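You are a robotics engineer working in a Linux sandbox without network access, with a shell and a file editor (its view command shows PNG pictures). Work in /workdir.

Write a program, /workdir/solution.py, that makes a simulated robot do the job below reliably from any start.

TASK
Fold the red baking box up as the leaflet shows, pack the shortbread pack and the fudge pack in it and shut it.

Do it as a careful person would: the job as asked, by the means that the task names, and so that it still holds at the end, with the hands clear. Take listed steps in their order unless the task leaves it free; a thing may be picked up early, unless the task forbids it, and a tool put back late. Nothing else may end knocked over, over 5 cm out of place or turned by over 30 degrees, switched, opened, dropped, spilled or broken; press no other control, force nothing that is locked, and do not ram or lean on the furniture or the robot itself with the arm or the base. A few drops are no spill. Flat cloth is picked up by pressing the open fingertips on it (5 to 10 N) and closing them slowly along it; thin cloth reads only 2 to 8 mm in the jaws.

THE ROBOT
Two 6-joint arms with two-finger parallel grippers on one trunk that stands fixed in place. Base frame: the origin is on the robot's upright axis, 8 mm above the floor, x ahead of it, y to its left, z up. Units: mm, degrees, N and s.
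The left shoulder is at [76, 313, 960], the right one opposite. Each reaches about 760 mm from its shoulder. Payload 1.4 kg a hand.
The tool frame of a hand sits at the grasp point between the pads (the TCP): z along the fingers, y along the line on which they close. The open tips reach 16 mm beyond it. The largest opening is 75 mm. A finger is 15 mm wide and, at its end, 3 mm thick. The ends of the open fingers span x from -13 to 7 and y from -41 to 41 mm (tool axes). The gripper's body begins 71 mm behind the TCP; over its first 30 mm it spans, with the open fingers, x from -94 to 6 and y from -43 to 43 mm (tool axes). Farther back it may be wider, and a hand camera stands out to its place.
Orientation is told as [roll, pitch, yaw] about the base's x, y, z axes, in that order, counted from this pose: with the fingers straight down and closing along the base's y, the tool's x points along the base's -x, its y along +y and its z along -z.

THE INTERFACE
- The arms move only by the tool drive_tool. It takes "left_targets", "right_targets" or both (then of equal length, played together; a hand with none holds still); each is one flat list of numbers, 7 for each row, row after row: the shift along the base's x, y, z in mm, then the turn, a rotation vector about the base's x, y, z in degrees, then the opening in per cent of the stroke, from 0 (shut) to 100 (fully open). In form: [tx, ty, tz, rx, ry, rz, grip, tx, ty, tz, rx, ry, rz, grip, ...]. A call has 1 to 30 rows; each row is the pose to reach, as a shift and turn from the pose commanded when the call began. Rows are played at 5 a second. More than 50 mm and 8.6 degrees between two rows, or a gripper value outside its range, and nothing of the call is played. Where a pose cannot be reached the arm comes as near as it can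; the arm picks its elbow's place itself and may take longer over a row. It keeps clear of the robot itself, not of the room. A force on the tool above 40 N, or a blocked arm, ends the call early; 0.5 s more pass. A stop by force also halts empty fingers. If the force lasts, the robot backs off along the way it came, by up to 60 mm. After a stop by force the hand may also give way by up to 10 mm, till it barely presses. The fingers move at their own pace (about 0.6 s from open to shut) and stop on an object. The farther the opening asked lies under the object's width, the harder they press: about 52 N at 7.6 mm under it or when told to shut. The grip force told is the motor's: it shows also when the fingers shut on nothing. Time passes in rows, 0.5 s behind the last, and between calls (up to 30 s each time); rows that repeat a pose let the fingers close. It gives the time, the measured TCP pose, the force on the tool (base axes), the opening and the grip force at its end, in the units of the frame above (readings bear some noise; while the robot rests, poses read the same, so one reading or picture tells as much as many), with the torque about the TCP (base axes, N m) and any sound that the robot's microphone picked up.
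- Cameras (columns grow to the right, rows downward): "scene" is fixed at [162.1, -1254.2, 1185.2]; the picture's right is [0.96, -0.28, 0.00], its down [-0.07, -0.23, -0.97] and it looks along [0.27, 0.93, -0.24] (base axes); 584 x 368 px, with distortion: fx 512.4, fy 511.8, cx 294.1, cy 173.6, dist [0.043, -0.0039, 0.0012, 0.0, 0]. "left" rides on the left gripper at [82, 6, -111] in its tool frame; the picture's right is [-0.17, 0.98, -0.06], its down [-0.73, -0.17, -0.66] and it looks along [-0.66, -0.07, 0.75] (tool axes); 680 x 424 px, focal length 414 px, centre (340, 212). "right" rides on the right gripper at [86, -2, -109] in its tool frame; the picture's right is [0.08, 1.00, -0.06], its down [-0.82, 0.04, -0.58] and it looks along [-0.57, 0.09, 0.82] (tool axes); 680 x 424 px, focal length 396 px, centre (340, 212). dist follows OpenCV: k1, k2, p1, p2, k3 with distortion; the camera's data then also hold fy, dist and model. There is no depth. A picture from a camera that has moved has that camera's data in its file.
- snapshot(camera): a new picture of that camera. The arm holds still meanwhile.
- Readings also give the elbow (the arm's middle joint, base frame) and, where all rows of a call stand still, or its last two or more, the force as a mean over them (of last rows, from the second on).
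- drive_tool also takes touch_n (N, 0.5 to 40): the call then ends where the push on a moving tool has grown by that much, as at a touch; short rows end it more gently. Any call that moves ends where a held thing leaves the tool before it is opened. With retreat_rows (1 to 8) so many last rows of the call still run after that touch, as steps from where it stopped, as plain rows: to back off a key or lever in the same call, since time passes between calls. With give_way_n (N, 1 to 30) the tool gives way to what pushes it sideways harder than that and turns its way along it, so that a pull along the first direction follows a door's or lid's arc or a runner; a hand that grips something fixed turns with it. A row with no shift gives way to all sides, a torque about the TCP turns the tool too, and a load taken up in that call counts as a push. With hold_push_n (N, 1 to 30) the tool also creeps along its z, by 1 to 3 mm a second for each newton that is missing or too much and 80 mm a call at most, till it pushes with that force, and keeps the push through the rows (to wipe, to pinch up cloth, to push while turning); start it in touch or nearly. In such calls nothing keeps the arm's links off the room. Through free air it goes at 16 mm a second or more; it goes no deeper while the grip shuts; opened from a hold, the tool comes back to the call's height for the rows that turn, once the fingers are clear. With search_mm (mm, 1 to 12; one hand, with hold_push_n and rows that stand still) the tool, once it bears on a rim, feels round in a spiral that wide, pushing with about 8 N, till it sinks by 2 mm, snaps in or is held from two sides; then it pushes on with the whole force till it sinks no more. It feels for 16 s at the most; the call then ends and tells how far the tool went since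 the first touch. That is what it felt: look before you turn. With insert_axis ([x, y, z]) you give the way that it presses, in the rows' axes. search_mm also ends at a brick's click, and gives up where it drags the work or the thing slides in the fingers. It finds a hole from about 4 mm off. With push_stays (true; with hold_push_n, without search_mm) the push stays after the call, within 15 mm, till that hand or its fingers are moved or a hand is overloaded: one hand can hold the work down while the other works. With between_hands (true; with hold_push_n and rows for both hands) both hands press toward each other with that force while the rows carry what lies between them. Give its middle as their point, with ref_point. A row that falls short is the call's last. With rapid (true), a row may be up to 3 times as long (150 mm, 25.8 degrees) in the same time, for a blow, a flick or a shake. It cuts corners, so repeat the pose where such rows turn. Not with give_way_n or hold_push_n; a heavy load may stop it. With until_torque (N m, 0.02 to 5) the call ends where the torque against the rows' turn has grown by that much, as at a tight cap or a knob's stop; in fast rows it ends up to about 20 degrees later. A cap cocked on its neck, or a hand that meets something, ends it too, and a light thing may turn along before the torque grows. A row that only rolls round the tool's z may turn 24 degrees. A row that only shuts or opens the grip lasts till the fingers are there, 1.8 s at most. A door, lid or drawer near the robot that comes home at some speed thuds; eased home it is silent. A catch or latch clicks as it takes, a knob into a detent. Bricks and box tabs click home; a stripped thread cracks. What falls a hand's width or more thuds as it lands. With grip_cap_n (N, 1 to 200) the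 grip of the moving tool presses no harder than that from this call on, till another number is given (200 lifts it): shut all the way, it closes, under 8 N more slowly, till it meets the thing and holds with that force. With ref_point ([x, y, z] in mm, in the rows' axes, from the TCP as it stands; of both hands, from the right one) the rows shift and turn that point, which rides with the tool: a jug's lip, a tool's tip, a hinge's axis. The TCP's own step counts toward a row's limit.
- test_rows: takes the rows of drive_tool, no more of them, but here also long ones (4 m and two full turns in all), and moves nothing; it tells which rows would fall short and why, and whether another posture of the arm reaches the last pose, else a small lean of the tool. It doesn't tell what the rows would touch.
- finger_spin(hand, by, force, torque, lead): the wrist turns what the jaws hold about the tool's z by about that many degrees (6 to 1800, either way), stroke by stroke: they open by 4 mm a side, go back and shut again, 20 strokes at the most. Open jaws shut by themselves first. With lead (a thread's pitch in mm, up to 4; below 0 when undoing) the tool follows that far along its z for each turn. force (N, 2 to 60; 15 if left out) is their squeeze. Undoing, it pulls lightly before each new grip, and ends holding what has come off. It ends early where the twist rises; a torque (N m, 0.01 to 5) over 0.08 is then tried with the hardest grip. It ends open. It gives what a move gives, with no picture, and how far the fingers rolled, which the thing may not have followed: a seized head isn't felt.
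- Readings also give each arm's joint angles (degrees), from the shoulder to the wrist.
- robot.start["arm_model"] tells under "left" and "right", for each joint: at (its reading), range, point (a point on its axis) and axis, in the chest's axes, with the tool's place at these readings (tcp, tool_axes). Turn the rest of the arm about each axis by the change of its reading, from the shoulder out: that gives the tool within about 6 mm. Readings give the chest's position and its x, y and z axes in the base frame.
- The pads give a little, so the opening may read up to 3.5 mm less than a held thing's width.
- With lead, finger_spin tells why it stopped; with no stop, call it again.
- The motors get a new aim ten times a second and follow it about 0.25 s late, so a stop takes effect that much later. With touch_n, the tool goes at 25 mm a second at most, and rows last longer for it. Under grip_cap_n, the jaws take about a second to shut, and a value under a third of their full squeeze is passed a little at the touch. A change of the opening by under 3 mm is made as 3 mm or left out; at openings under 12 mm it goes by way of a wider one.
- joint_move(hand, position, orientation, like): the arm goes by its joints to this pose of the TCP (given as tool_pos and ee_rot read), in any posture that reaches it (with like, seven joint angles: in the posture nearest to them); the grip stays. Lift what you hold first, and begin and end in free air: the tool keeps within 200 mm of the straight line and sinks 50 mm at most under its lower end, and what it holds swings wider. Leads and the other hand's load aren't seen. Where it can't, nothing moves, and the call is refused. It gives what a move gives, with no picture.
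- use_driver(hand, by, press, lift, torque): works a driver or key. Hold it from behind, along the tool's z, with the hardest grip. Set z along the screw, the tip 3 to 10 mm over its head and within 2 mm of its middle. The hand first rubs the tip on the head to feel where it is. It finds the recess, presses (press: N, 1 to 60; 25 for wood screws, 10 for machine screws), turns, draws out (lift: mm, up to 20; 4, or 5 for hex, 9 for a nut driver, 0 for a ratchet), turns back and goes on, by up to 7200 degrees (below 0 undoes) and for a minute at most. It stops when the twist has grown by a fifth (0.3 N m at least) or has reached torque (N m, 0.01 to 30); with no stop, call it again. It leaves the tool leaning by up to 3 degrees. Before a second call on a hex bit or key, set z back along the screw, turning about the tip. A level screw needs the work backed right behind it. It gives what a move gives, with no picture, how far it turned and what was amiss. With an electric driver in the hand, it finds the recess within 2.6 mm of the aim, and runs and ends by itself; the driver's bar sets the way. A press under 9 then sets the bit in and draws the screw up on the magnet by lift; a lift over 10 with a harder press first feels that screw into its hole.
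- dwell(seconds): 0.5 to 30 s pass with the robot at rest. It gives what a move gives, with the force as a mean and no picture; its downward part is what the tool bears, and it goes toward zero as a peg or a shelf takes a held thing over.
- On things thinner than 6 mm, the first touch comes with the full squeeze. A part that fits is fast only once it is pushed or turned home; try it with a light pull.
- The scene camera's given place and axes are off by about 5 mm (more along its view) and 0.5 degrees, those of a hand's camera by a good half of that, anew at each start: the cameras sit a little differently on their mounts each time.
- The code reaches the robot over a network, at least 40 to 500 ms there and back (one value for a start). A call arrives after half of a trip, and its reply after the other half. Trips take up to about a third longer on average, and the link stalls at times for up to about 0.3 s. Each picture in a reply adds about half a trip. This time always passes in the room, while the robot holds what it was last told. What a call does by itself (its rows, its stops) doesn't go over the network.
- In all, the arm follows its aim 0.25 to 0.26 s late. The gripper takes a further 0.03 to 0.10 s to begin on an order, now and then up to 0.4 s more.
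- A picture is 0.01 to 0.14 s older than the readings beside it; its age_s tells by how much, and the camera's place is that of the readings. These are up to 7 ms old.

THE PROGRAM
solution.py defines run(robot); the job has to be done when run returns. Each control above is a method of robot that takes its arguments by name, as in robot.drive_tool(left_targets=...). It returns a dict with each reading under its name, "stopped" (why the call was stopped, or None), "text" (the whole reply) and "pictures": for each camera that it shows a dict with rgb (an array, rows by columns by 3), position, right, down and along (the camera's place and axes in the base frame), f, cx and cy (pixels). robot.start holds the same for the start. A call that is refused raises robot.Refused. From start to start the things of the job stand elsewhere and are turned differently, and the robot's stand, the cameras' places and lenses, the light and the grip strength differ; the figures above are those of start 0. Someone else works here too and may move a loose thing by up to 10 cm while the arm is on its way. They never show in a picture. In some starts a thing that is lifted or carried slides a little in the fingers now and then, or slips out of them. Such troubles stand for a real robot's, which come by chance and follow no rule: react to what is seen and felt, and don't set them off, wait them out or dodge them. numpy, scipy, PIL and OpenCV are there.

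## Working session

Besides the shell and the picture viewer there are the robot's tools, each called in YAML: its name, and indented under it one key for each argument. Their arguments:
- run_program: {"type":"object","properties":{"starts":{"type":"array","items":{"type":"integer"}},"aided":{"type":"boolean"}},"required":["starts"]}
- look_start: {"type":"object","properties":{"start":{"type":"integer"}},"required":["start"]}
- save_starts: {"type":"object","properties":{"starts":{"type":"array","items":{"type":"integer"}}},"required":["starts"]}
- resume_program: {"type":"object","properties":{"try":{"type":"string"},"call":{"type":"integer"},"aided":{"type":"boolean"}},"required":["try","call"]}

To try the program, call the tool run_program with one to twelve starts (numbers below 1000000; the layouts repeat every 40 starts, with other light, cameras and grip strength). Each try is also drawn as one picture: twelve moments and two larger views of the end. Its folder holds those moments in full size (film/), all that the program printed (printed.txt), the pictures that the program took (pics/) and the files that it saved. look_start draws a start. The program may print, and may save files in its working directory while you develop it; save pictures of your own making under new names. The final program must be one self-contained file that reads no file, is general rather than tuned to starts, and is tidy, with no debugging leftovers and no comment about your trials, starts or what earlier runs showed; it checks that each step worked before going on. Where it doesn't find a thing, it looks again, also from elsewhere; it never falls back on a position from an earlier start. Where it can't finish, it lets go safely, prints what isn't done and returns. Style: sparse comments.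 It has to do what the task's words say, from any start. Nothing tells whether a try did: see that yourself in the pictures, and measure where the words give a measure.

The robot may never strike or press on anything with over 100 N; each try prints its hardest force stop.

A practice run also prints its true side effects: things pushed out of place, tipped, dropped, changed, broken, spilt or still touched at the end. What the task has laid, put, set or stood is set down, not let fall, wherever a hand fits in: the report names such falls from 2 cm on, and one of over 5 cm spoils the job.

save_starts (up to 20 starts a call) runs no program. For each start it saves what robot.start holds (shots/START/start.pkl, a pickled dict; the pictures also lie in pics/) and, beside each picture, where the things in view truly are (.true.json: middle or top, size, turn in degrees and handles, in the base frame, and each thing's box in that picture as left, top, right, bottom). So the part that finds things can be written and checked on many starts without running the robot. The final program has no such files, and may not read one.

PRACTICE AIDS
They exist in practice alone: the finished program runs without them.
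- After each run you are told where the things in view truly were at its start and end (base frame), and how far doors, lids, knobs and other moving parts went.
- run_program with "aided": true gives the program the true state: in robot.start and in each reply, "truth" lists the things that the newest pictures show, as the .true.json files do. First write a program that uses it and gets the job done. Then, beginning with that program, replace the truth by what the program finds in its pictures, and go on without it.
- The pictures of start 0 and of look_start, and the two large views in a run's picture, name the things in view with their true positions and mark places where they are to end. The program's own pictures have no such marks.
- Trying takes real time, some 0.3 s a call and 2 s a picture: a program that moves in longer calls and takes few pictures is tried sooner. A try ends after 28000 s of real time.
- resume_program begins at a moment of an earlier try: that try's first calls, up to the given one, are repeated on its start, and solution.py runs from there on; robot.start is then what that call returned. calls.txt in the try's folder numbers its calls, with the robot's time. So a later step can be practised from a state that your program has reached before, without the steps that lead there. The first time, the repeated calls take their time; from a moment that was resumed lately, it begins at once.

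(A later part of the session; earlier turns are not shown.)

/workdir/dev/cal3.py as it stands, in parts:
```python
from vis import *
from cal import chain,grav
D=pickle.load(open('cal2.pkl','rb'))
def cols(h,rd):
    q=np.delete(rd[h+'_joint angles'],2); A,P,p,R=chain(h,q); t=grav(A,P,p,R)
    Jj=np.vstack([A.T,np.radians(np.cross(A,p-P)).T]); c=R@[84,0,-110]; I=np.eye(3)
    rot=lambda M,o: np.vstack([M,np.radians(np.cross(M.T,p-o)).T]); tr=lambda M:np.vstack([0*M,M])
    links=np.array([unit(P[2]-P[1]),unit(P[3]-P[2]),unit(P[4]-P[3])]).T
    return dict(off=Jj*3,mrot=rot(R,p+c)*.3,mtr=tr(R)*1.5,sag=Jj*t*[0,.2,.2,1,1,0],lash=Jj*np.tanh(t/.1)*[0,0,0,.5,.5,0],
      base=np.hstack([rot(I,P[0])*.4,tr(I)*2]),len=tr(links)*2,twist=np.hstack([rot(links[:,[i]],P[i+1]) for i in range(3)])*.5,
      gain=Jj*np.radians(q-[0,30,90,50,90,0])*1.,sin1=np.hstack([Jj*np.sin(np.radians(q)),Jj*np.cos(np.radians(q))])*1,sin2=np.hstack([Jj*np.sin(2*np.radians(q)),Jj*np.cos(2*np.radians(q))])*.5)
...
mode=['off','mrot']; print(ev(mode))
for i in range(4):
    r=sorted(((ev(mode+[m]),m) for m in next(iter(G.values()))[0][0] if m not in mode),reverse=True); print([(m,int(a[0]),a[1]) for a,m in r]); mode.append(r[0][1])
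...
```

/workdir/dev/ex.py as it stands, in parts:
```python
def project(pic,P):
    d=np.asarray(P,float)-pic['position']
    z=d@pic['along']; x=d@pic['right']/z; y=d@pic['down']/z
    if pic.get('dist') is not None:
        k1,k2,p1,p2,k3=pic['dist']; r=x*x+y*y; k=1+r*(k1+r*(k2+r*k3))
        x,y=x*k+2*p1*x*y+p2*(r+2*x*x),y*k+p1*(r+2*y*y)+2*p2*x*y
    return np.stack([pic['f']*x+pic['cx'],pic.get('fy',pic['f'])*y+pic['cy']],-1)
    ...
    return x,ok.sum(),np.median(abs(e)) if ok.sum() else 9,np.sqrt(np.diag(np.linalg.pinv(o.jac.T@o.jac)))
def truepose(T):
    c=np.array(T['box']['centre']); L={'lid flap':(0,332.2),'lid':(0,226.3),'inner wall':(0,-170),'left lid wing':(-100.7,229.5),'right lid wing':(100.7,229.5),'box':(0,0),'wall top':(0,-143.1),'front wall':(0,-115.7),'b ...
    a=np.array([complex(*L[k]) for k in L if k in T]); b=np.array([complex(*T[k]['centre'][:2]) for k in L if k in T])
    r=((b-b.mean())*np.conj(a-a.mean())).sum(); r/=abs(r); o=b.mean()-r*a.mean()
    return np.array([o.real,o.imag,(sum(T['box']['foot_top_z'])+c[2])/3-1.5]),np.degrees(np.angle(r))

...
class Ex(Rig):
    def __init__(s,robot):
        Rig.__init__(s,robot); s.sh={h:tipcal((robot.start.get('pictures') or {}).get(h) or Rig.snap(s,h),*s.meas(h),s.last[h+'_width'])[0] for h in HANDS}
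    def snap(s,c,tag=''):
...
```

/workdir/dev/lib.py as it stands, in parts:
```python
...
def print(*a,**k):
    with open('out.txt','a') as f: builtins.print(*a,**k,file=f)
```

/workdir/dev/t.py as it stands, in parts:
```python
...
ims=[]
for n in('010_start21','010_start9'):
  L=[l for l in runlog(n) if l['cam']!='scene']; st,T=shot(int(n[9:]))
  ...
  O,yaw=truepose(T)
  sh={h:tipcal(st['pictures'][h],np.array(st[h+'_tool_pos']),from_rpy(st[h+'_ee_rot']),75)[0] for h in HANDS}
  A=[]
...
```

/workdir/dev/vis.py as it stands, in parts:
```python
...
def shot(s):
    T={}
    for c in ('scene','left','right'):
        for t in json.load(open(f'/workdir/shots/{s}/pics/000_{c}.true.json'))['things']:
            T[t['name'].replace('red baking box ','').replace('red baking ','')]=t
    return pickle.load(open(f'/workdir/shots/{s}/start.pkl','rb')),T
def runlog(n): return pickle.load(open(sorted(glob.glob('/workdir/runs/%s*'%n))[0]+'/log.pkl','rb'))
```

View /workdir/dev/a.png

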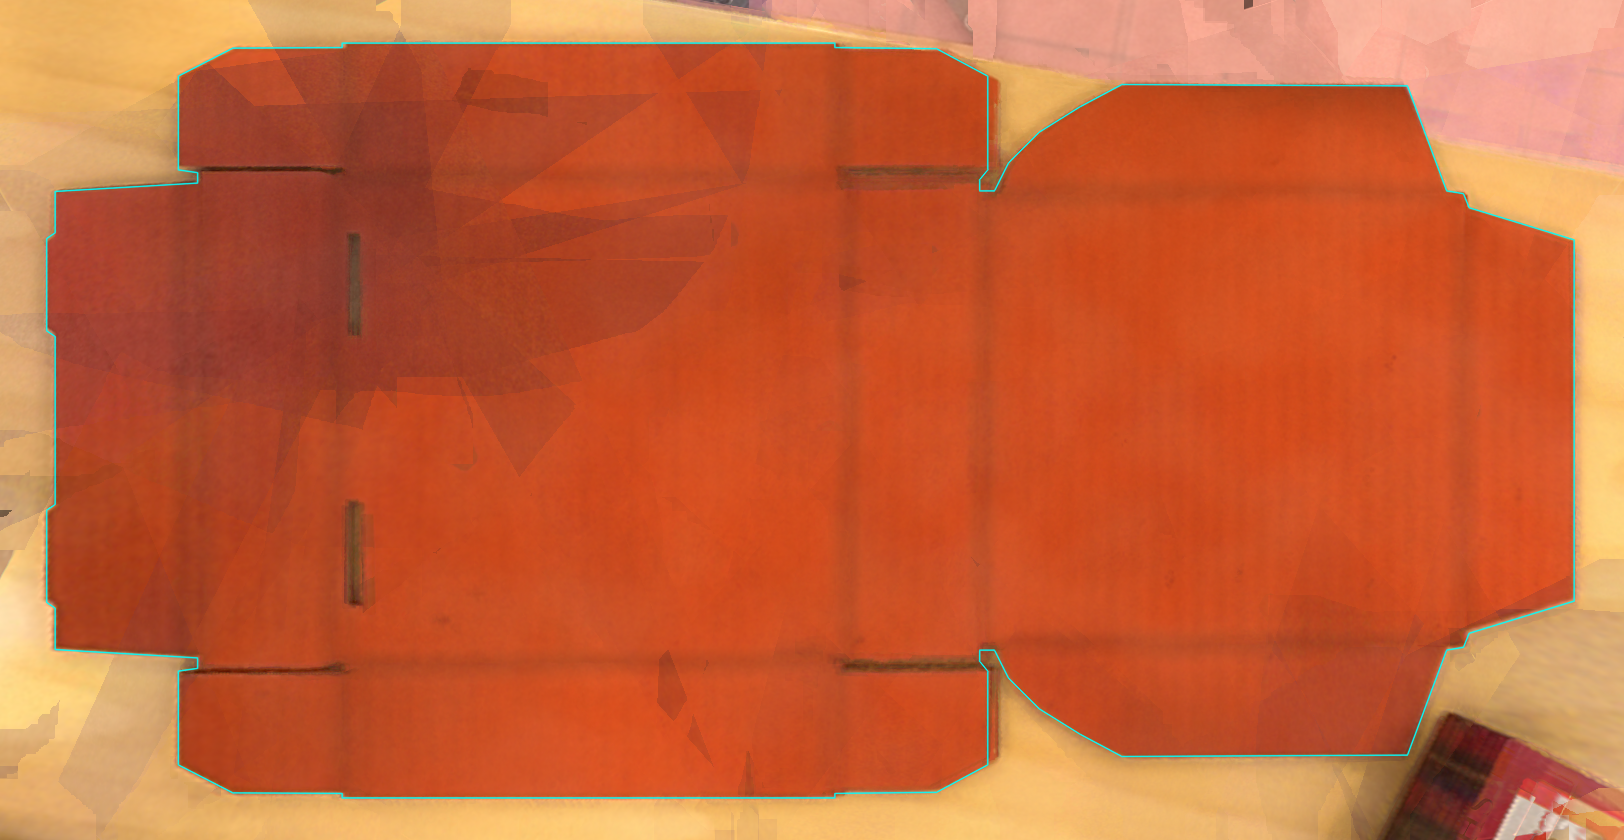

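```bash
mkdir -p /workdir/src; cd /workdir/src; cat > a_math.py <<'EOF'
import cv2
import numpy as np
from scipy import ndimage
from scipy.optimize import least_squares
from scipy.spatial.transform import Rotation

HANDS = ('left', 'right')
SIDE = {'left': 1, 'right': -1}
OTHER = {'left': 'right', 'right': 'left'}
X, Y, Z = np.eye(3)
DOWN = np.diag([-1., 1., -1.])


# ---------------------------------------------------------------- geometry

def unit(v):
    v = np.asarray(v, float)
    return v / np.maximum(np.linalg.norm(v, axis=-1, keepdims=True), 1e-9)


def rot(v):
    return Rotation.from_rotvec(np.asarray(v, float), degrees=True).as_matrix()


def rotvec(R):
    return Rotation.from_matrix(R).as_rotvec(degrees=True)


def sin(a):
    return np.sin(np.radians(a))


def cos(a):
    return np.cos(np.radians(a))


def atan2(y, x):
    return np.degrees(np.arctan2(y, x))


def wrap(a):
    return (a + 180) % 360 - 180


def spin(axis, a):
    i, j = (axis + 1) % 3, (axis + 2) % 3
    R = np.eye(3)
    R[i, i] = R[j, j] = cos(a)
    R[j, i] = sin(a)
    R[i, j] = -R[j, i]
    return R


def from_rpy(rpy):
    return Rotation.from_euler('xyz', rpy, degrees=True).as_matrix() @ DOWN


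def to_rpy(R):
    return Rotation.from_matrix(R @ DOWN).as_euler('xyz', degrees=True)


# ---------------------------------------------------------------- arm kinematics

LOW = np.array([-148., -88, 16, -88, 2, -118])
HIGH = np.array([148., 118, 175, 88, 178, 118])


def shoulder(hand):
    return np.array([60., 300 * SIDE[hand], 960])


def forward(hand, q):
    """Tool position and axes, then the axis and a point of every joint."""
    s = SIDE[hand]
    p, R, axes, points = shoulder(hand), np.eye(3), [], []
    for link, axis, angle in (((0, 0, 0), 2, -s * q[0]), ((20, 0, 0), 1, q[1]), ((0, 0, 264), 1, q[2] - 90),
                              ((245, 0, 60), 1, q[3] - 90), ((0, 0, -74), 0, s * (q[4] - 90)), ((0, 0, 0), 2, s * q[5])):
        p = p + R @ link
        axes.append(R[:, axis])
        points.append(p)
        R = R @ spin(axis, angle)
    R = R @ DOWN
    return p + R @ [44, 0, 166.3], R, np.array(axes) * [[-s], [1], [1], [1], [s], [s]], np.array(points)


def inverse(hand, p, R):
    """Joint angles for tool poses, and their margin to the limits (below 0: out of reach)."""
    s = SIDE[hand]
    t, x = R[..., 2], R[..., 0]
    w = p - 166.3 * t - 44 * x - shoulder(hand)
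    az = atan2(w[..., 1], w[..., 0])
    (tu, tn), (xu, xn) = ((v[..., 0] * cos(az) + v[..., 1] * sin(az), v[..., 1] * cos(az) - v[..., 0] * sin(az)) for v in (t, x))
    pitch, lean = atan2(tu, t[..., 2]) % 360, atan2(tn, np.hypot(tu, t[..., 2]))
    r, z = np.hypot(w[..., 0], w[..., 1]) - 74 * sin(pitch) - 20, w[..., 2] - 74 * cos(pitch)
    span = np.hypot(r, z)
    bend = np.degrees(np.arccos(np.clip((span ** 2 - 264 ** 2 - 252.24 ** 2) / (2 * 264 * 252.24), -1, 1)))
    q2, q3 = atan2(r, z) - atan2(252.24 * sin(bend), 264 + 252.24 * cos(bend)), bend + 13.76
    roll = atan2((xu * sin(pitch) + x[..., 2] * cos(pitch)) * sin(lean) - xn * cos(lean), xu * cos(pitch) - x[..., 2] * sin(pitch))
    q = np.stack([-s * az, q2, q3, pitch - q2 - q3, 90 + s * lean, s * roll], -1)
    return q, np.minimum(np.minimum(q - LOW, HIGH - q).min(-1), (516.2 - span) / 2)
EOF
cat > b_box.py <<'EOF'


# ---------------------------------------------------------------- the box

def both_halves(half):
    return half + [(-x, y) for x, y in half[::-1]]


def blank_panels():
    """name: parent, a point of the crease, the way out across it, outline. The lid lies toward +y."""
    ear = [(89.5, 88.1), (133.2, 88.1), (133.2, 127), (123, 146.5), (89.5, 146.5)]
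    panels = {
        'base': (None, None, None, both_halves([(86.5, -91.6), (86.5, 91.6)])),
        'front': ('base', (0, -91.6), (0, -1), both_halves([(88, -139.6), (88, -91.6)])),
        'rim': ('front', (0, -139.6), (0, -1), both_halves([(84.8, -146.5), (84.8, -139.6)])),
        'inner': ('rim', (0, -146.5), (0, -1), both_halves([(30, -190.5), (32, -193.5), (65, -193.5), (67, -190.5), (81.8, -190.5), (84.5, -146.5)])),
        'back': ('base', (0, 91.6), (0, 1), both_halves([(86, 91.6), (86, 139.7)])),
        'lid': ('back', (0, 139.7), (0, 1), both_halves([(82, 139.7), (82, 312.5)])),
        'flap': ('lid', (0, 312.5), (0, 1), both_halves([(76.6, 312.5), (64.5, 352)]))}
    for s, side in ((-1, 'left'), (1, 'right')):
        for name, parent, point, out, outline in (
                ('side', 'base', (86.5, 0), (1, 0), [(86.5, -88.1), (134.8, -88.1), (134.8, 88.1), (86.5, 88.1)]),
                ('front ear', side + ' side', (111, -88.1), (0, -1), [(x, -y) for x, y in ear[::-1]]),
                ('back ear', side + ' side', (111, 88.1), (0, 1), ear),
                ('wing', 'lid', (82, 240), (1, 0), [(82, 145), (92, 150), (103, 161), (112, 175.5), (120, 190.5), (120, 292.5), (82, 306.5)])):
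            panels[f'{side} {name}'] = (parent, (s * point[0], point[1]), (s * out[0], out[1]), [(s * x, y) for x, y in outline[::s]])
    return panels


PANELS = blank_panels()
CREASES = list(PANELS)[1:]
SLOTS = [[(s * x, y) for x, y in [(31, -86), (31, -81.5), (66.5, -81.5), (66.5, -86)][::s]] for s in (-1, 1)]
HALF_CARD = 1.5


def label_blank():
    labels = np.full((2400, 1200), -1, np.int8)
    for value, outline in [(i, panel[3]) for i, panel in enumerate(PANELS.values())] + [(-1, slot) for slot in SLOTS]:
        cv2.fillPoly(labels, [np.round((np.array(outline) + [150, 220]) * 4).astype(np.int32)], value)
    return labels


LABELS = label_blank()


def panel_at(flat):
    return LABELS[np.clip((flat[..., 1] + 220) * 4 + .5, 0, 2399).astype(int), np.clip((flat[..., 0] + 150) * 4 + .5, 0, 1199).astype(int)]


def edge_samples(outline, step=4.):
    points, normals = [], []
    corners = np.c_[outline, np.zeros(len(outline))]
    for a, b in zip(corners, np.roll(corners, -1, 0)):
        length = np.linalg.norm(b - a)
        if length > 8:
            for s in np.linspace(3, length - 3, int(length / step)):
                points.append(a + (b - a) * s / length)
                normals.append(np.cross(b - a, Z) / length)
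    return np.reshape(points, (-1, 3)), np.reshape(normals, (-1, 3))


def blank_edges():
    parts = [(i, *edge_samples(panel[3])) for i, panel in enumerate(PANELS.values())] + [(0, *edge_samples(slot)) for slot in SLOTS]
    return np.concatenate([[i] * len(p) for i, p, _ in parts]), np.vstack([p for _, p, _ in parts]), np.vstack([n for _, _, n in parts])


EDGE_PANEL, EDGE_POINT, EDGE_NORMAL = blank_edges()
EDGE_CUT = panel_at(EDGE_POINT + .7 * EDGE_NORMAL) < 0


def hangs_on(name, crease):
    return name is not None and (name == crease or hangs_on(PANELS[name][0], crease))


HANGS = np.array([[hangs_on(name, crease) for crease in CREASES] for name in PANELS])


class Box:
    """The box at a pose (origin in the middle of the base's card) with given crease angles."""

    def __init__(self, origin, R, angles):
        self.origin, self.R, self.angle = np.array(origin, float), R, dict(angles)
        self.frames = {'base': (R, self.origin)}
        for name in CREASES:
            parent, point, out, _ = PANELS[name]
            point = np.array([*point, 0.])
            fold = spin(1, -out[0] * self.angle[name]) if out[0] else spin(0, out[1] * self.angle[name])
            Rp, op = self.frames[parent]
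            self.frames[name] = (Rp @ fold, op + Rp @ (point - fold @ point))

    @property
    def yaw(self):
        return atan2(self.R[1, 0], self.R[0, 0])

    def folded(self, angles):
        return Box(self.origin, self.R, {**self.angle, **angles})

    def placed(self, x, y, yaw):
        return Box([x, y, self.origin[2]], spin(2, yaw), self.angle)

    def at(self, x, y, z=0., panel='base'):
        R, o = self.frames[panel]
        return o + R @ [x, y, z]

    def crease(self, name):
        """Its middle, the way out across it in the parent's plane, and its axis."""
        parent, point, out, _ = PANELS[name]
        R = self.frames[parent][0]
        return self.at(*point, panel=parent), R @ [*out, 0], R @ [out[1], -out[0], 0]

    def first_hit(self, eye, points):
        """How far along each ray from eye to points (1: at the point) the first card face lies."""
        nearest = np.full(len(points), np.inf)
        for i, (R, o) in enumerate(self.frames.values()):
            e, d = (eye - o) @ R, (points - eye) @ R
            t = (np.sign(e[2]) * HALF_CARD - e[2]) / np.where(abs(d[:, 2]) < 1e-6, 1e-6, d[:, 2])
            hit = (t > 0) & (panel_at(e + d * t[:, None]) == i)
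            nearest = np.where(hit, np.minimum(nearest, t), nearest)
        return nearest

    def edges(self, eye):
        """Samples along the rims of the faces turned to the eye: points, outward normals, face normals."""
        R, o = (np.array(v)[EDGE_PANEL] for v in zip(*self.frames.values()))
        points = np.einsum('nij,nj->ni', R, EDGE_POINT) + o
        face = R[:, :, 2] * np.sign(((eye - points) * R[:, :, 2]).sum(1))[:, None]
        return points + HALF_CARD * face, np.einsum('nij,nj->ni', R, EDGE_NORMAL), face
EOF
cat > c_camera.py <<'EOF'


# ---------------------------------------------------------------- cameras

class Camera:
    def __init__(self, pic, eye=None, axes=None):
        self.pic = pic
        self.eye = np.array(pic['position'], float) if eye is None else eye
        self.axes = np.column_stack([pic['right'], pic['down'], pic['along']]) if axes is None else axes
        self.focal = np.array([pic['f'], pic.get('fy') or pic['f']])
        self.centre = np.array([pic['cx'], pic['cy']])
        self.size = np.array(pic['rgb'].shape[1::-1])

    def corrected(self, error, pivot):
        R = rot(error[:3])
        return Camera(self.pic, R @ (self.eye - pivot) + pivot + error[3:], R @ self.axes)

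    def distort(self, xy):
        if self.pic.get('dist') is None:
            return xy
        k1, k2, p1, p2, k3 = self.pic['dist']
        x, y = xy[..., 0], xy[..., 1]
        r = np.minimum(x * x + y * y, 1.2)
        k = 1 + r * (k1 + r * (k2 + r * k3))
        return np.stack([x * k + 2 * p1 * x * y + p2 * (r + 2 * x * x), y * k + p1 * (r + 2 * y * y) + 2 * p2 * x * y], -1)

    def depth(self, points):
        return (points - self.eye) @ self.axes[:, 2]

    def project(self, points):
        d = (points - self.eye) @ self.axes
        return self.distort(d[..., :2] / np.maximum(d[..., 2:], 1.)) * self.focal + self.centre

    def sees(self, points, border=4):
        uv = self.project(points)
        return (self.depth(points) > 40) & (uv > border).all(-1) & (uv < self.size - 1 - border).all(-1)

    def on_level(self, uv, z):
        xy = seen = (np.asarray(uv, float) - self.centre) / self.focal
        for _ in range(8):
            xy = xy + seen - self.distort(xy)
        ray = np.concatenate([xy, np.ones_like(xy[..., :1])], -1) @ self.axes.T
        return self.eye + ray * (z - self.eye[2]) / np.minimum(ray[..., 2:], -1e-3)

    def normals(self, points, along, outward):
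        """Pixels of points on lines, and the lines' normals in the picture."""
        uv = self.project(points)
        n = unit((self.project(points + along) - uv)[:, ::-1] * [1, -1])
        return uv, n * np.where(((self.project(points + outward) - uv) * n).sum(1) < 0, -1, 1)[:, None]


def sample(image, uv, order=1):
    return ndimage.map_coordinates(image, [uv[..., 1], uv[..., 0]], order=order, mode='nearest')


def peaks(response, weight=1.):
    """For each row the place of its best peak, between samples, and its height."""
    k = (response * weight)[:, 1:-1].argmax(1) + 1
    a, b, c = (response[np.arange(len(k)), k + d] for d in (-1, 0, 1))
    return k + np.clip(.5 * (a - c) / np.minimum(a - 2 * b + c, -1e-9), -1, 1), b


FINGER_END = np.array([[-19.1, 0, 0], [-4.8, 0, 16], [6.1, 0, 15.7], [6.1, 2.7, 15.7], [6.1, 7.6, -12]])


def mount_error(pic, p, R, width):
    """Shift (tool axes) of a hand camera from its given place, told by where it sees the fingertips."""
    cam = Camera(pic)
    red = cv2.GaussianBlur(pic['rgb'][..., 0].astype(np.float32), (0, 0), .8)
    gy, gx = np.gradient(np.sqrt(red))
    shifts = np.mgrid[-35:36, -35:36].reshape(2, -1, 1).transpose(1, 2, 0)
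    found = []
    for s in (1, -1):
        corners = (FINGER_END + [0, width / 2, 0]) * [1, s, 1] @ R.T + p
        marks = [(a + (b - a) * f, unit(b - a)) for a, b, n, inset in zip(corners, corners[1:], (10, 10, 4, 20), (.15, .15, .35, .15))
                 for f in np.linspace(inset, 1 - inset, n)]
        points, along = map(np.array, zip(*marks))
        uv = cam.project(points)
        n = unit((cam.project(points + along) - uv)[:, ::-1] * [s, -s])
        contrast = sample(gx, uv + shifts, 0) * n[:, 0] + sample(gy, uv + shifts, 0) * n[:, 1]
        uv = uv + shifts[np.tanh(2 * contrast).sum(1).argmax()]
        profile = sample(red, uv[:, None] + n[:, None] * np.arange(-3, 3.1, .5)[:, None], 3)
        found.append((points, uv + n * (peaks(np.gradient(profile, axis=1))[0] / 2 - 3)[:, None], n))
    points, seen, n = map(np.vstack, zip(*found))
    fit = least_squares(lambda d: np.r_[2 * ((cam.project(points - R @ d) - seen) * n).sum(1), d / 3], np.zeros(3), loss='soft_l1')
    return fit.x, np.percentile(abs(fit.fun), 75) / 2


class View:
    """A picture prepared for finding the red card's edges."""

    def __init__(self, cam, pivot):
        self.cam, self.pivot = cam, pivot
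        rgb = cv2.GaussianBlur(cam.pic['rgb'].astype(np.float32), (0, 0), .7)
        self.tone = np.log((rgb[..., 0] + 8) / (rgb[..., 1] + 8))
        self.red = rgb[..., 0] - 1.35 * rgb[..., 1]
        dark = ((self.tone < .3) & (rgb.max(2) < 135)).astype(np.uint8)
        self.hidden = cv2.dilate(cv2.morphologyEx(dark, cv2.MORPH_OPEN, np.ones((9, 9), np.uint8)), np.ones((13, 13), np.uint8))

    def rims(self, cam, box):
        """The samples at which a red face should border on something that is not red."""
        points, out, face = box.edges(cam.eye)
        uv, n = cam.normals(points, np.cross(face, out), out)
        pixel = cam.depth(points)[:, None] / cam.focal[0]
        beside = points + n @ cam.axes[:, :2].T * pixel * 3
        cut_width = ((cam.project(points - 2 * HALF_CARD * face) - uv) * n).sum(1)
        ok = cam.sees(points) & (box.first_hit(cam.eye, points - out) > .995) & (sample(self.hidden, uv, 0) == 0)
        ok &= (unit(cam.eye - points) * face).sum(1) > .12
        ok &= np.isinf(box.first_hit(cam.eye, beside)) | (EDGE_CUT & (cut_width > 1.5) & (panel_at(EDGE_POINT + 4 * EDGE_NORMAL) < 0))
        return np.flatnonzero(ok), points[ok], uv[ok], n[ok]

    def search(self, uv, n, reach):
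        steps = np.arange(-reach - 1, reach + 1.1, .5)
        profile = sample(self.red, uv[:, None] + n[:, None] * steps[:, None])
        fall = -ndimage.gaussian_filter1d(profile, 1.2 if reach < 8 else 3, axis=1, order=1, mode='nearest')
        k, height = peaks(fall, np.exp(-.5 * (steps / reach) ** 2))
        return steps[0] + k / 2, height > 2
EOF
cd ../dev; cat > ba.py <<'EOF'
import pickle,glob,json,sys
for f in('a_math','b_box','c_camera'): exec(open(f'/workdir/src/{f}.py').read())
np.set_printoptions(precision=2,suppress=True,linewidth=170)
import vis
G={}; exec('from vis import *\n'+open('ex.py').read(),G)
D=pickle.load(open('cal2.pkl','rb')); V=[]
for n in('010_start21','010_start9'):
  LL=vis.runlog(n); L=[l for l in LL if l['cam']!='scene']; st,T=vis.shot(int(n[9:]))
  for l in LL: T.update(l['truth'])
  O,yaw=G['truepose'](T); box=Box(O+[0,0,1.5],spin(2,yaw),dict.fromkeys(CREASES,0))
  sh={h:mount_error(st['pictures'][h],np.array(st[h+'_tool_pos']),from_rpy(st[h+'_ee_rot']),75)[0] for h in HANDS}
  for l,d in zip(L,[d for d in D if d[0]==n]):
    h=l['cam']; p=np.array(l['read'][h+'_tool_pos']); R=from_rpy(l['read'][h+'_ee_rot']); c=Camera(l['pic']); c.eye=c.eye+R@sh[h]
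    V.append([View(c,p),box,d[2].copy(),d])
key=[(list(PANELS)[i].replace('left ','').replace('right ',''),round(n[0]*np.sign(p[0]+1e-9),2)+0.,round(n[1],2)+0.,round(p@n,1)) for i,p,n in zip(EDGE_PANEL,EDGE_POINT,EDGE_NORMAL)]
K=sorted(set(key)); ki=np.array([K.index(k) for k in key]); M=len(K)
S=EDGE_POINT*np.c_[np.sign(EDGE_POINT[:,0]+1e-9),np.ones((len(ki),2))]; tt=np.array([S[i,:2]@[-key[i][2],key[i][1]] for i in range(len(ki))])
for k in range(M): m=ki==k; tt[m]=(tt[m]-tt[m].mean())/max(np.ptp(tt[m])/2+3,1)
g=np.zeros(2*M+1)
for reach in(25,15,10,6,6,4,4,4,4):
  H=np.eye(2*M+1)*np.r_[[4]*M,[4]*M,1]*(1 if reach<10 else 100); b=H@g; keep=[]
  for v,box,x,d in V:
    cam=v.cam.corrected(x,v.pivot); idx,P,uv,n=v.rims(cam,box); out=box.edges(cam.eye)[1][idx]
    P=P+out*(g[ki[idx]]+g[M+ki[idx]]*tt[idx])[:,None]; uv=cam.project(P)+n*g[-1]
    r,ok=v.search(uv,n,reach); gr=np.stack([((cam.project(P+e*.1)-cam.project(P))*n).sum(1)*10 for e in np.eye(3)],1)
    B=-np.hstack([np.radians(np.cross(P-v.pivot-x[3:],gr)),gr]); A=np.zeros((len(P),2*M+1)); i=np.arange(len(P)); A[i,ki[idx]]=(gr*out).sum(1); A[i,M+ki[idx]]=(gr*out).sum(1)*tt[idx]; A[:,-1]=1
    s=max(.5,reach/8); w=ok/(1+(r/s)**2)/s**2
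    C=np.linalg.inv(B.T@(B*w[:,None])+np.diag([.3]*3+[.02]*3)); W=A.T@(B*w[:,None]); gb=-B.T@(w*r)
    H+=A.T@(A*w[:,None])-W@C@W.T; b+=-A.T@(w*r)-W@C@gb; keep.append((C,W,gb,np.median(abs(r[ok])),ok.sum()))
  dg=-np.linalg.solve(H,b); g+=dg
  for v,(C,W,gb,e,k) in zip(V,keep): v[2]-=C@(gb+W.T@dg)
print(np.array([k[3]*100 for k in keep]).astype(int),g[-1]); sd=np.sqrt(np.diag(np.linalg.inv(H)))
for k in range(M):
  if sd[k]<.4: print(K[k],'%.2f slope %.2f'%(g[k],g[M+k]))
pickle.dump([(v[3][0],v[3][1],v[2],np.sqrt(np.diag(k[0])),k[4],k[3],v[3][6]) for v,k in zip(V,keep)],open('cal3.pkl','wb'))
EOF
python3 ba.py; sed -i 's/cal2.pkl/cal3.pkl/' cal3.py; python3 cal3.py
```

```text
[14 10 10  9  8  9  8  9  8  9  7  9  9  6  7  9  6  9  9  8  9 11  9 10 15 11  8  9  6  8  7  7  8  6  8 10  9  7  6 25  7 11  7  5  9  8  8  7 12  9  9  7 11
 10  9  9] -0.18677543928455465
('back', np.float64(0.0), np.float64(1.0), np.float64(139.7)) 1.12 slope -1.02
('back', np.float64(1.0), np.float64(0.0), np.float64(86.0)) 0.38 slope 0.01
('back ear', np.float64(-1.0), np.float64(0.0), np.float64(-89.5)) 0.13 slope -0.04
('back ear', np.float64(0.0), np.float64(1.0), np.float64(146.5)) -1.78 slope 0.03
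('back ear', np.float64(0.89), np.float64(0.46), np.float64(176.9)) -1.69 slope 0.17
('back ear', np.float64(1.0), np.float64(0.0), np.float64(133.2)) -0.93 slope 0.02
('base', np.float64(0.0), np.float64(-1.0), np.float64(81.5)) -0.09 slope 0.01
('base', np.float64(0.0), np.float64(1.0), np.float64(-86.0)) 0.47 slope 0.01
('base', np.float64(1.0), np.float64(0.0), np.float64(86.5)) 0.48 slope -0.19
('flap', np.float64(0.0), np.float64(1.0), np.float64(352.0)) 0.64 slope 0.01
('flap', np.float64(0.96), np.float64(0.29), np.float64(164.8)) 0.84 slope 0.19
('front', np.float64(0.0), np.float64(-1.0), np.float64(139.6)) -0.32 slope -0.30
('front', np.float64(1.0), np.float64(0.0), np.float64(88.0)) -0.19 slope -0.09
('front ear', np.float64(-1.0), np.float64(0.0), np.float64(-89.5)) 0.19 slope -0.05
('front ear', np.float64(0.0), np.float64(-1.0), np.float64(146.5)) 0.08 slope 0.02
('front ear', np.float64(0.89), np.float64(-0.46), np.float64(176.9)) -0.80 slope -0.18
('front ear', np.float64(1.0), np.float64(0.0), np.float64(133.2)) -0.85 slope -0.05
('inner', np.float64(0.0), np.float64(-1.0), np.float64(190.5)) 0.31 slope -0.01
('inner', np.float64(0.0), np.float64(-1.0), np.float64(193.5)) 0.26 slope -0.01
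('inner', np.float64(1.0), np.float64(-0.06), np.float64(93.3)) -0.87 slope 0.00
('lid', np.float64(0.0), np.float64(1.0), np.float64(312.5)) 0.64 slope -0.53
('lid', np.float64(1.0), np.float64(0.0), np.float64(82.0)) 0.79 slope 0.04
('side', np.float64(0.0), np.float64(-1.0), np.float64(88.1)) -0.10 slope 0.07
('side', np.float64(0.0), np.float64(1.0), np.float64(88.1)) 1.81 slope 0.44
('side', np.float64(1.0), np.float64(0.0), np.float64(134.8)) -0.60 slope -0.03
('wing', np.float64(0.35), np.float64(0.94), np.float64(316.0)) -0.41 slope 0.49
('wing', np.float64(0.45), np.float64(-0.89), np.float64(-93.0)) -0.20 slope 1.10
('wing', np.float64(0.71), np.float64(-0.71), np.float64(-41.0)) 1.16 slope 0.33
('wing', np.float64(0.85), np.float64(-0.53), np.float64(2.6)) 1.68 slope 0.19
('wing', np.float64(0.88), np.float64(-0.47), np.float64(16.2)) 1.69 slope -0.20
('wing', np.float64(1.0), np.float64(0.0), np.float64(120.0)) 1.69 slope -0.00
(np.float64(-322.6876580313412), 2.5)
[('base', -139, 1.2), ('sin2', -288, 2.5), ('gain', -293, 2.5), ('sin1', -295, 2.5), ('len', -299, 2.5), ('sag', -311, 2.5), ('mtr', -313, 2.5), ('twist', -322, 2.5), ('lash', -323, 2.5)]
[('sag', -130, 0.8), ('len', -133, 1.2), ('lash', -136, 1.2), ('mtr', -137, 1.2), ('twist', -141, 1.2), ('gain', -150, 1.2), ('sin2', -152, 1.2), ('sin1', -158, 1.2)]
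[('len', -125, 0.8), ('mtr', -126, 0.8), ('twist', -129, 0.8), ('lash', -136, 0.8), ('gain', -150, 0.8), ('sin2', -152, 0.8), ('sin1', -159, 0.8)]
[('mtr', -119, 0.8), ('twist', -124, 0.8), ('lash', -131, 0.8), ('sin2', -146, 0.8), ('gain', -146, 0.8), ('sin1', -155, 0.8)]
('010_start21', 'left') 14 [0.2 0.1 0.1 0.7 1.1 0.4] [ 0.1  0.1 -0.   0.5 -0.4 -0.5 -0.5  0.2  0.3  0.7 -1.9  0.   4.   0.4 -0.   0.   0.2  0.5  0.5  0.7  0.  -0.5  0.2 -0.5]
('010_start21', 'right') 14 [0.1 0.2 0.2 0.8 1.  0.5] [ 0.2  0.3 -0.1  0.5 -0.7  1.2 -1.1 -0.1  0.5 -0.3 -2.   0.   3.2  2.7 -0.4  0.   0.   0.3  0.5  0.9  0.  -0.   0.4 -0.7]
('010_start9', 'left') 13 [0.1 0.3 0.2 2.  1.5 0.7] [ 0.1  0.4 -0.3  1.8 -0.2  0.5 -0.9 -0.6 -1.2 -0.4 -1.6  0.  11.1  0.7 -1.2  0.   0.   0.9  0.4  0.6  0.  -0.8 -0.7 -1. ]
('010_start9', 'right') 14 [0.1 0.1 0.1 0.8 0.7 0.4] [ 0.1  0.2 -0.  -1.  -0.2  0.1 -0.2 -0.8  0.3 -0.7 -2.6  0.  -4.8  1.3 -0.   0.   0.1 -0.1  0.6  1.1  0.  -0.5 -1.3 -0.5]
```

```bash
cd /workdir/src; python3 - <<'EOF'
s=open('b_box.py').read()
s=s.replace("    ear = [(89.5, 88.1), (133.2, 88.1), (133.2, 127), (123, 146.5), (89.5, 146.5)]\n","")
s=s.replace("[(x, -y) for x, y in ear[::-1]]","[(89.3, -146.6), (122.3, -146.6), (132.3, -126.8), (132.3, -88.1), (89.3, -88.1)]")
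s=s.replace("(111, 88.1), (0, 1), ear)","(111, 88.1), (0, 1), [(89.3, 88.1), (132.3, 88.1), (132.3, 124.8), (122.2, 144.7), (89.3, 144.7)])")
s=s.replace("134.8","134.2").replace("(88, -139.6), (88, -91.6)","(87.8, -139.6), (87.8, -91.6)").replace("(84.8, -146.5), (84.8, -139.6)","(84, -146.5), (84, -139.6)")
s=s.replace("[(30, -190.5), (32, -193.5), (65, -193.5), (67, -190.5), (81.8, -190.5), (84.5, -146.5)]","[(30, -190.8), (32, -193.8), (65, -193.8), (67, -190.8), (80.9, -190.8), (83.6, -146.5)]")
s=s.replace("[(86, 91.6), (86, 139.7)]","[(86.4, 91.6), (86.4, 139.7)]").replace("[(76.6, 312.5), (64.5, 352)]","[(77.3, 312.5), (65.4, 352.6)]")
s=s.replace("[(82, 145), (92, 150), (103, 161), (112, 175.5), (120, 190.5), (120, 292.5), (82, 306.5)]","[(82, 146), (93, 149.4), (104.4, 160.3), (113.5, 174.3), (121.7, 190.5), (121.7, 291), (82, 306.6)]")
s=s.replace("(31, -86), (31, -81.5), (66.5, -81.5), (66.5, -86)","(31, -85.5), (31, -81.4), (66.5, -81.4), (66.5, -85.5)")
open('b_box.py','w').write(s)
EOF
cd ../dev; sed -i 's/if sd\[k\]<.4: print(K\[k\],/if sd[k]<.4 and max(abs(g[k]),abs(g[M+k]))>.25: print(K[k][0],np.array(K[k][1:]),/' ba.py; python3 ba.py; sed -i 's/base=np.hstack(\[rot(I,P\[0\])\*.4,tr(I)\*2\])/brot=rot(I,P[0])*.5,btr=tr(I)*[10,4,2]/; s/for i in range(4):/for i in range(5):/' cal3.py; python3 cal3.py
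```

```text
[14 10  8  8  6  8  7  8  7  8  7 10  9  8  8 10  8  9  7  7  8 10  9  9 15  7  8  8  5  8  4  6  7  7  7  8  7  7  7 37  6  8  7  4  9  9  8  7 10  9  7  7  9
  9  9  8] 0.056089750046178104
back [  0.    1.  139.7] 0.80 slope -0.73
back ear [  0.    1.  144.7] -0.56 slope 0.03
back ear [  0.9   0.5 174.5] -0.38 slope 0.05
base [  0.    1.  -85.5] -0.54 slope 0.00
base [ 1.   0.  86.5] 0.48 slope -0.01
flap [  0.    1.  352.6] -0.40 slope 0.01
lid [  0.    1.  312.5] 0.36 slope -0.30
lid [ 1.  0. 82.] 0.63 slope 0.04
side [ 0.  -1.  88.1] 0.30 slope 0.15
side [ 0.   1.  88.1] 1.77 slope 0.02
wing [  0.4   0.9 315.3] -0.52 slope 0.07
(np.float64(-319.7971701411403), 2.5)
[('btr', -100, 1.2), ('sin2', -284, 2.5), ('gain', -289, 2.5), ('sin1', -292, 2.5), ('len', -295, 2.5), ('sag', -308, 2.5), ('brot', -310, 2.5), ('mtr', -310, 2.5), ('twist', -319, 2.5), ('lash', -320, 2.5)]
[('brot', -54, 1.2), ('sag', -89, 1.2), ('twist', -93, 1.2), ('len', -94, 1.2), ('lash', -94, 1.2), ('mtr', -102, 1.2), ('gain', -112, 1.2), ('sin2', -113, 1.2), ('sin1', -117, 1.2)]
[('sag', -36, 0.8), ('lash', -40, 0.8), ('len', -41, 0.8), ('twist', -50, 0.8), ('mtr', -51, 0.8), ('gain', -60, 0.8), ('sin2', -65, 0.8), ('sin1', -68, 0.8)]
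[('len', -30, 0.8), ('twist', -35, 0.8), ('mtr', -36, 0.8), ('lash', -41, 0.8), ('gain', -59, 0.8), ('sin2', -66, 0.8), ('sin1', -69, 0.8)]
[('mtr', -27, 0.8), ('twist', -29, 0.8), ('lash', -35, 0.8), ('gain', -58, 0.8), ('sin2', -64, 0.8), ('sin1', -67, 0.8)]
('010_start21', 'left') 14 [0.1 0.1 0.1 0.6 1.  0.4] [ 0.1  0.1  0.1  0.5 -0.4 -0.4 -0.3  0.1  0.1  0.9  0.2  0.1  0.6 -1.6  0.   0.   0.2  0.3  0.5  0.7  0.  -0.5  0.  -0.3]
('010_start21', 'right') 14 [0.1 0.1 0.2 0.8 0.9 0.5] [ 0.2  0.2  0.1  0.5 -0.7  1.2 -1.2 -0.2  0.6  0.8  1.5 -0.5 -0.2 -1.7  0.   0.   0.1  0.1  0.6  0.9  0.  -0.2 -0.1 -0.6]
('010_start9', 'left') 13 [0.1 0.3 0.2 1.9 1.1 0.7] [ 0.1  0.4 -0.1  1.7 -0.2  0.6 -0.7 -0.6 -1.1  2.5  0.3 -0.8 -0.2 -1.4  0.   0.   0.   0.5  0.5  0.8  0.  -1.2 -1.2 -1.5]
('010_start9', 'right') 14 [0.1 0.1 0.1 0.7 0.7 0.5] [ 0.1  0.2 -0.1 -1.  -0.2  0.1 -0.1 -1.   0.2 -1.1  0.6  0.1 -0.4 -2.2  0.   0.   0.2  0.   0.6  1.   0.  -0.6 -0.8 -0.4]
```

```bash
cd /workdir; ls; ls dev src runs | head -120; wc -l src/*.py dev/*.py
```

```text
dev
pics
runs
shots
solution.py
src
start0
dev:
a.png
b.png
ba.py
cal.pkl
cal.py
cal2.pkl
cal2.py
cal3.pkl
cal3.py
dry.py
e1.py
e2.py
e3.py
e4.py
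e5.py
e6.py
e7.py
e8.py
ex.py
fit0.py
kin.py
lib.py
m0.png
m1.png
m2.png
m3.png
mk.sh
mont.py
mosaic.npy
o.sh
pr.py
reach.py
summ.py
t.py
tipfit.py
vis.py

runs:
002_start1
004_start0
005_start2
006_start9
007_start9
008_start9
009_start9
010_start21
010_start9
011_start21
012_start10
013_start10
014_start10
015_start10
016_start10
017_start10
018_start10
019_start10
020_start9
021_start9
022_start9
023_start9

src:
a_math.py
b_box.py
c_camera.py
  100 src/a_math.py
  125 src/b_box.py
  117 src/c_camera.py
   35 dev/ba.py
   31 dev/cal.py
   17 dev/cal2.py
   28 dev/cal3.py
   26 dev/dry.py
   32 dev/e1.py
   38 dev/e2.py
   19 dev/e3.py
   26 dev/e4.py
   15 dev/e5.py
   30 dev/e6.py
   56 dev/e7.py
   15 dev/e8.py
   98 dev/ex.py
   62 dev/fit0.py
   20 dev/kin.py
  101 dev/lib.py
   19 dev/mont.py
   47 dev/pr.py
   22 dev/reach.py
   24 dev/summ.py
   19 dev/t.py
   48 dev/tipfit.py
   23 dev/vis.py
 1193 total
```

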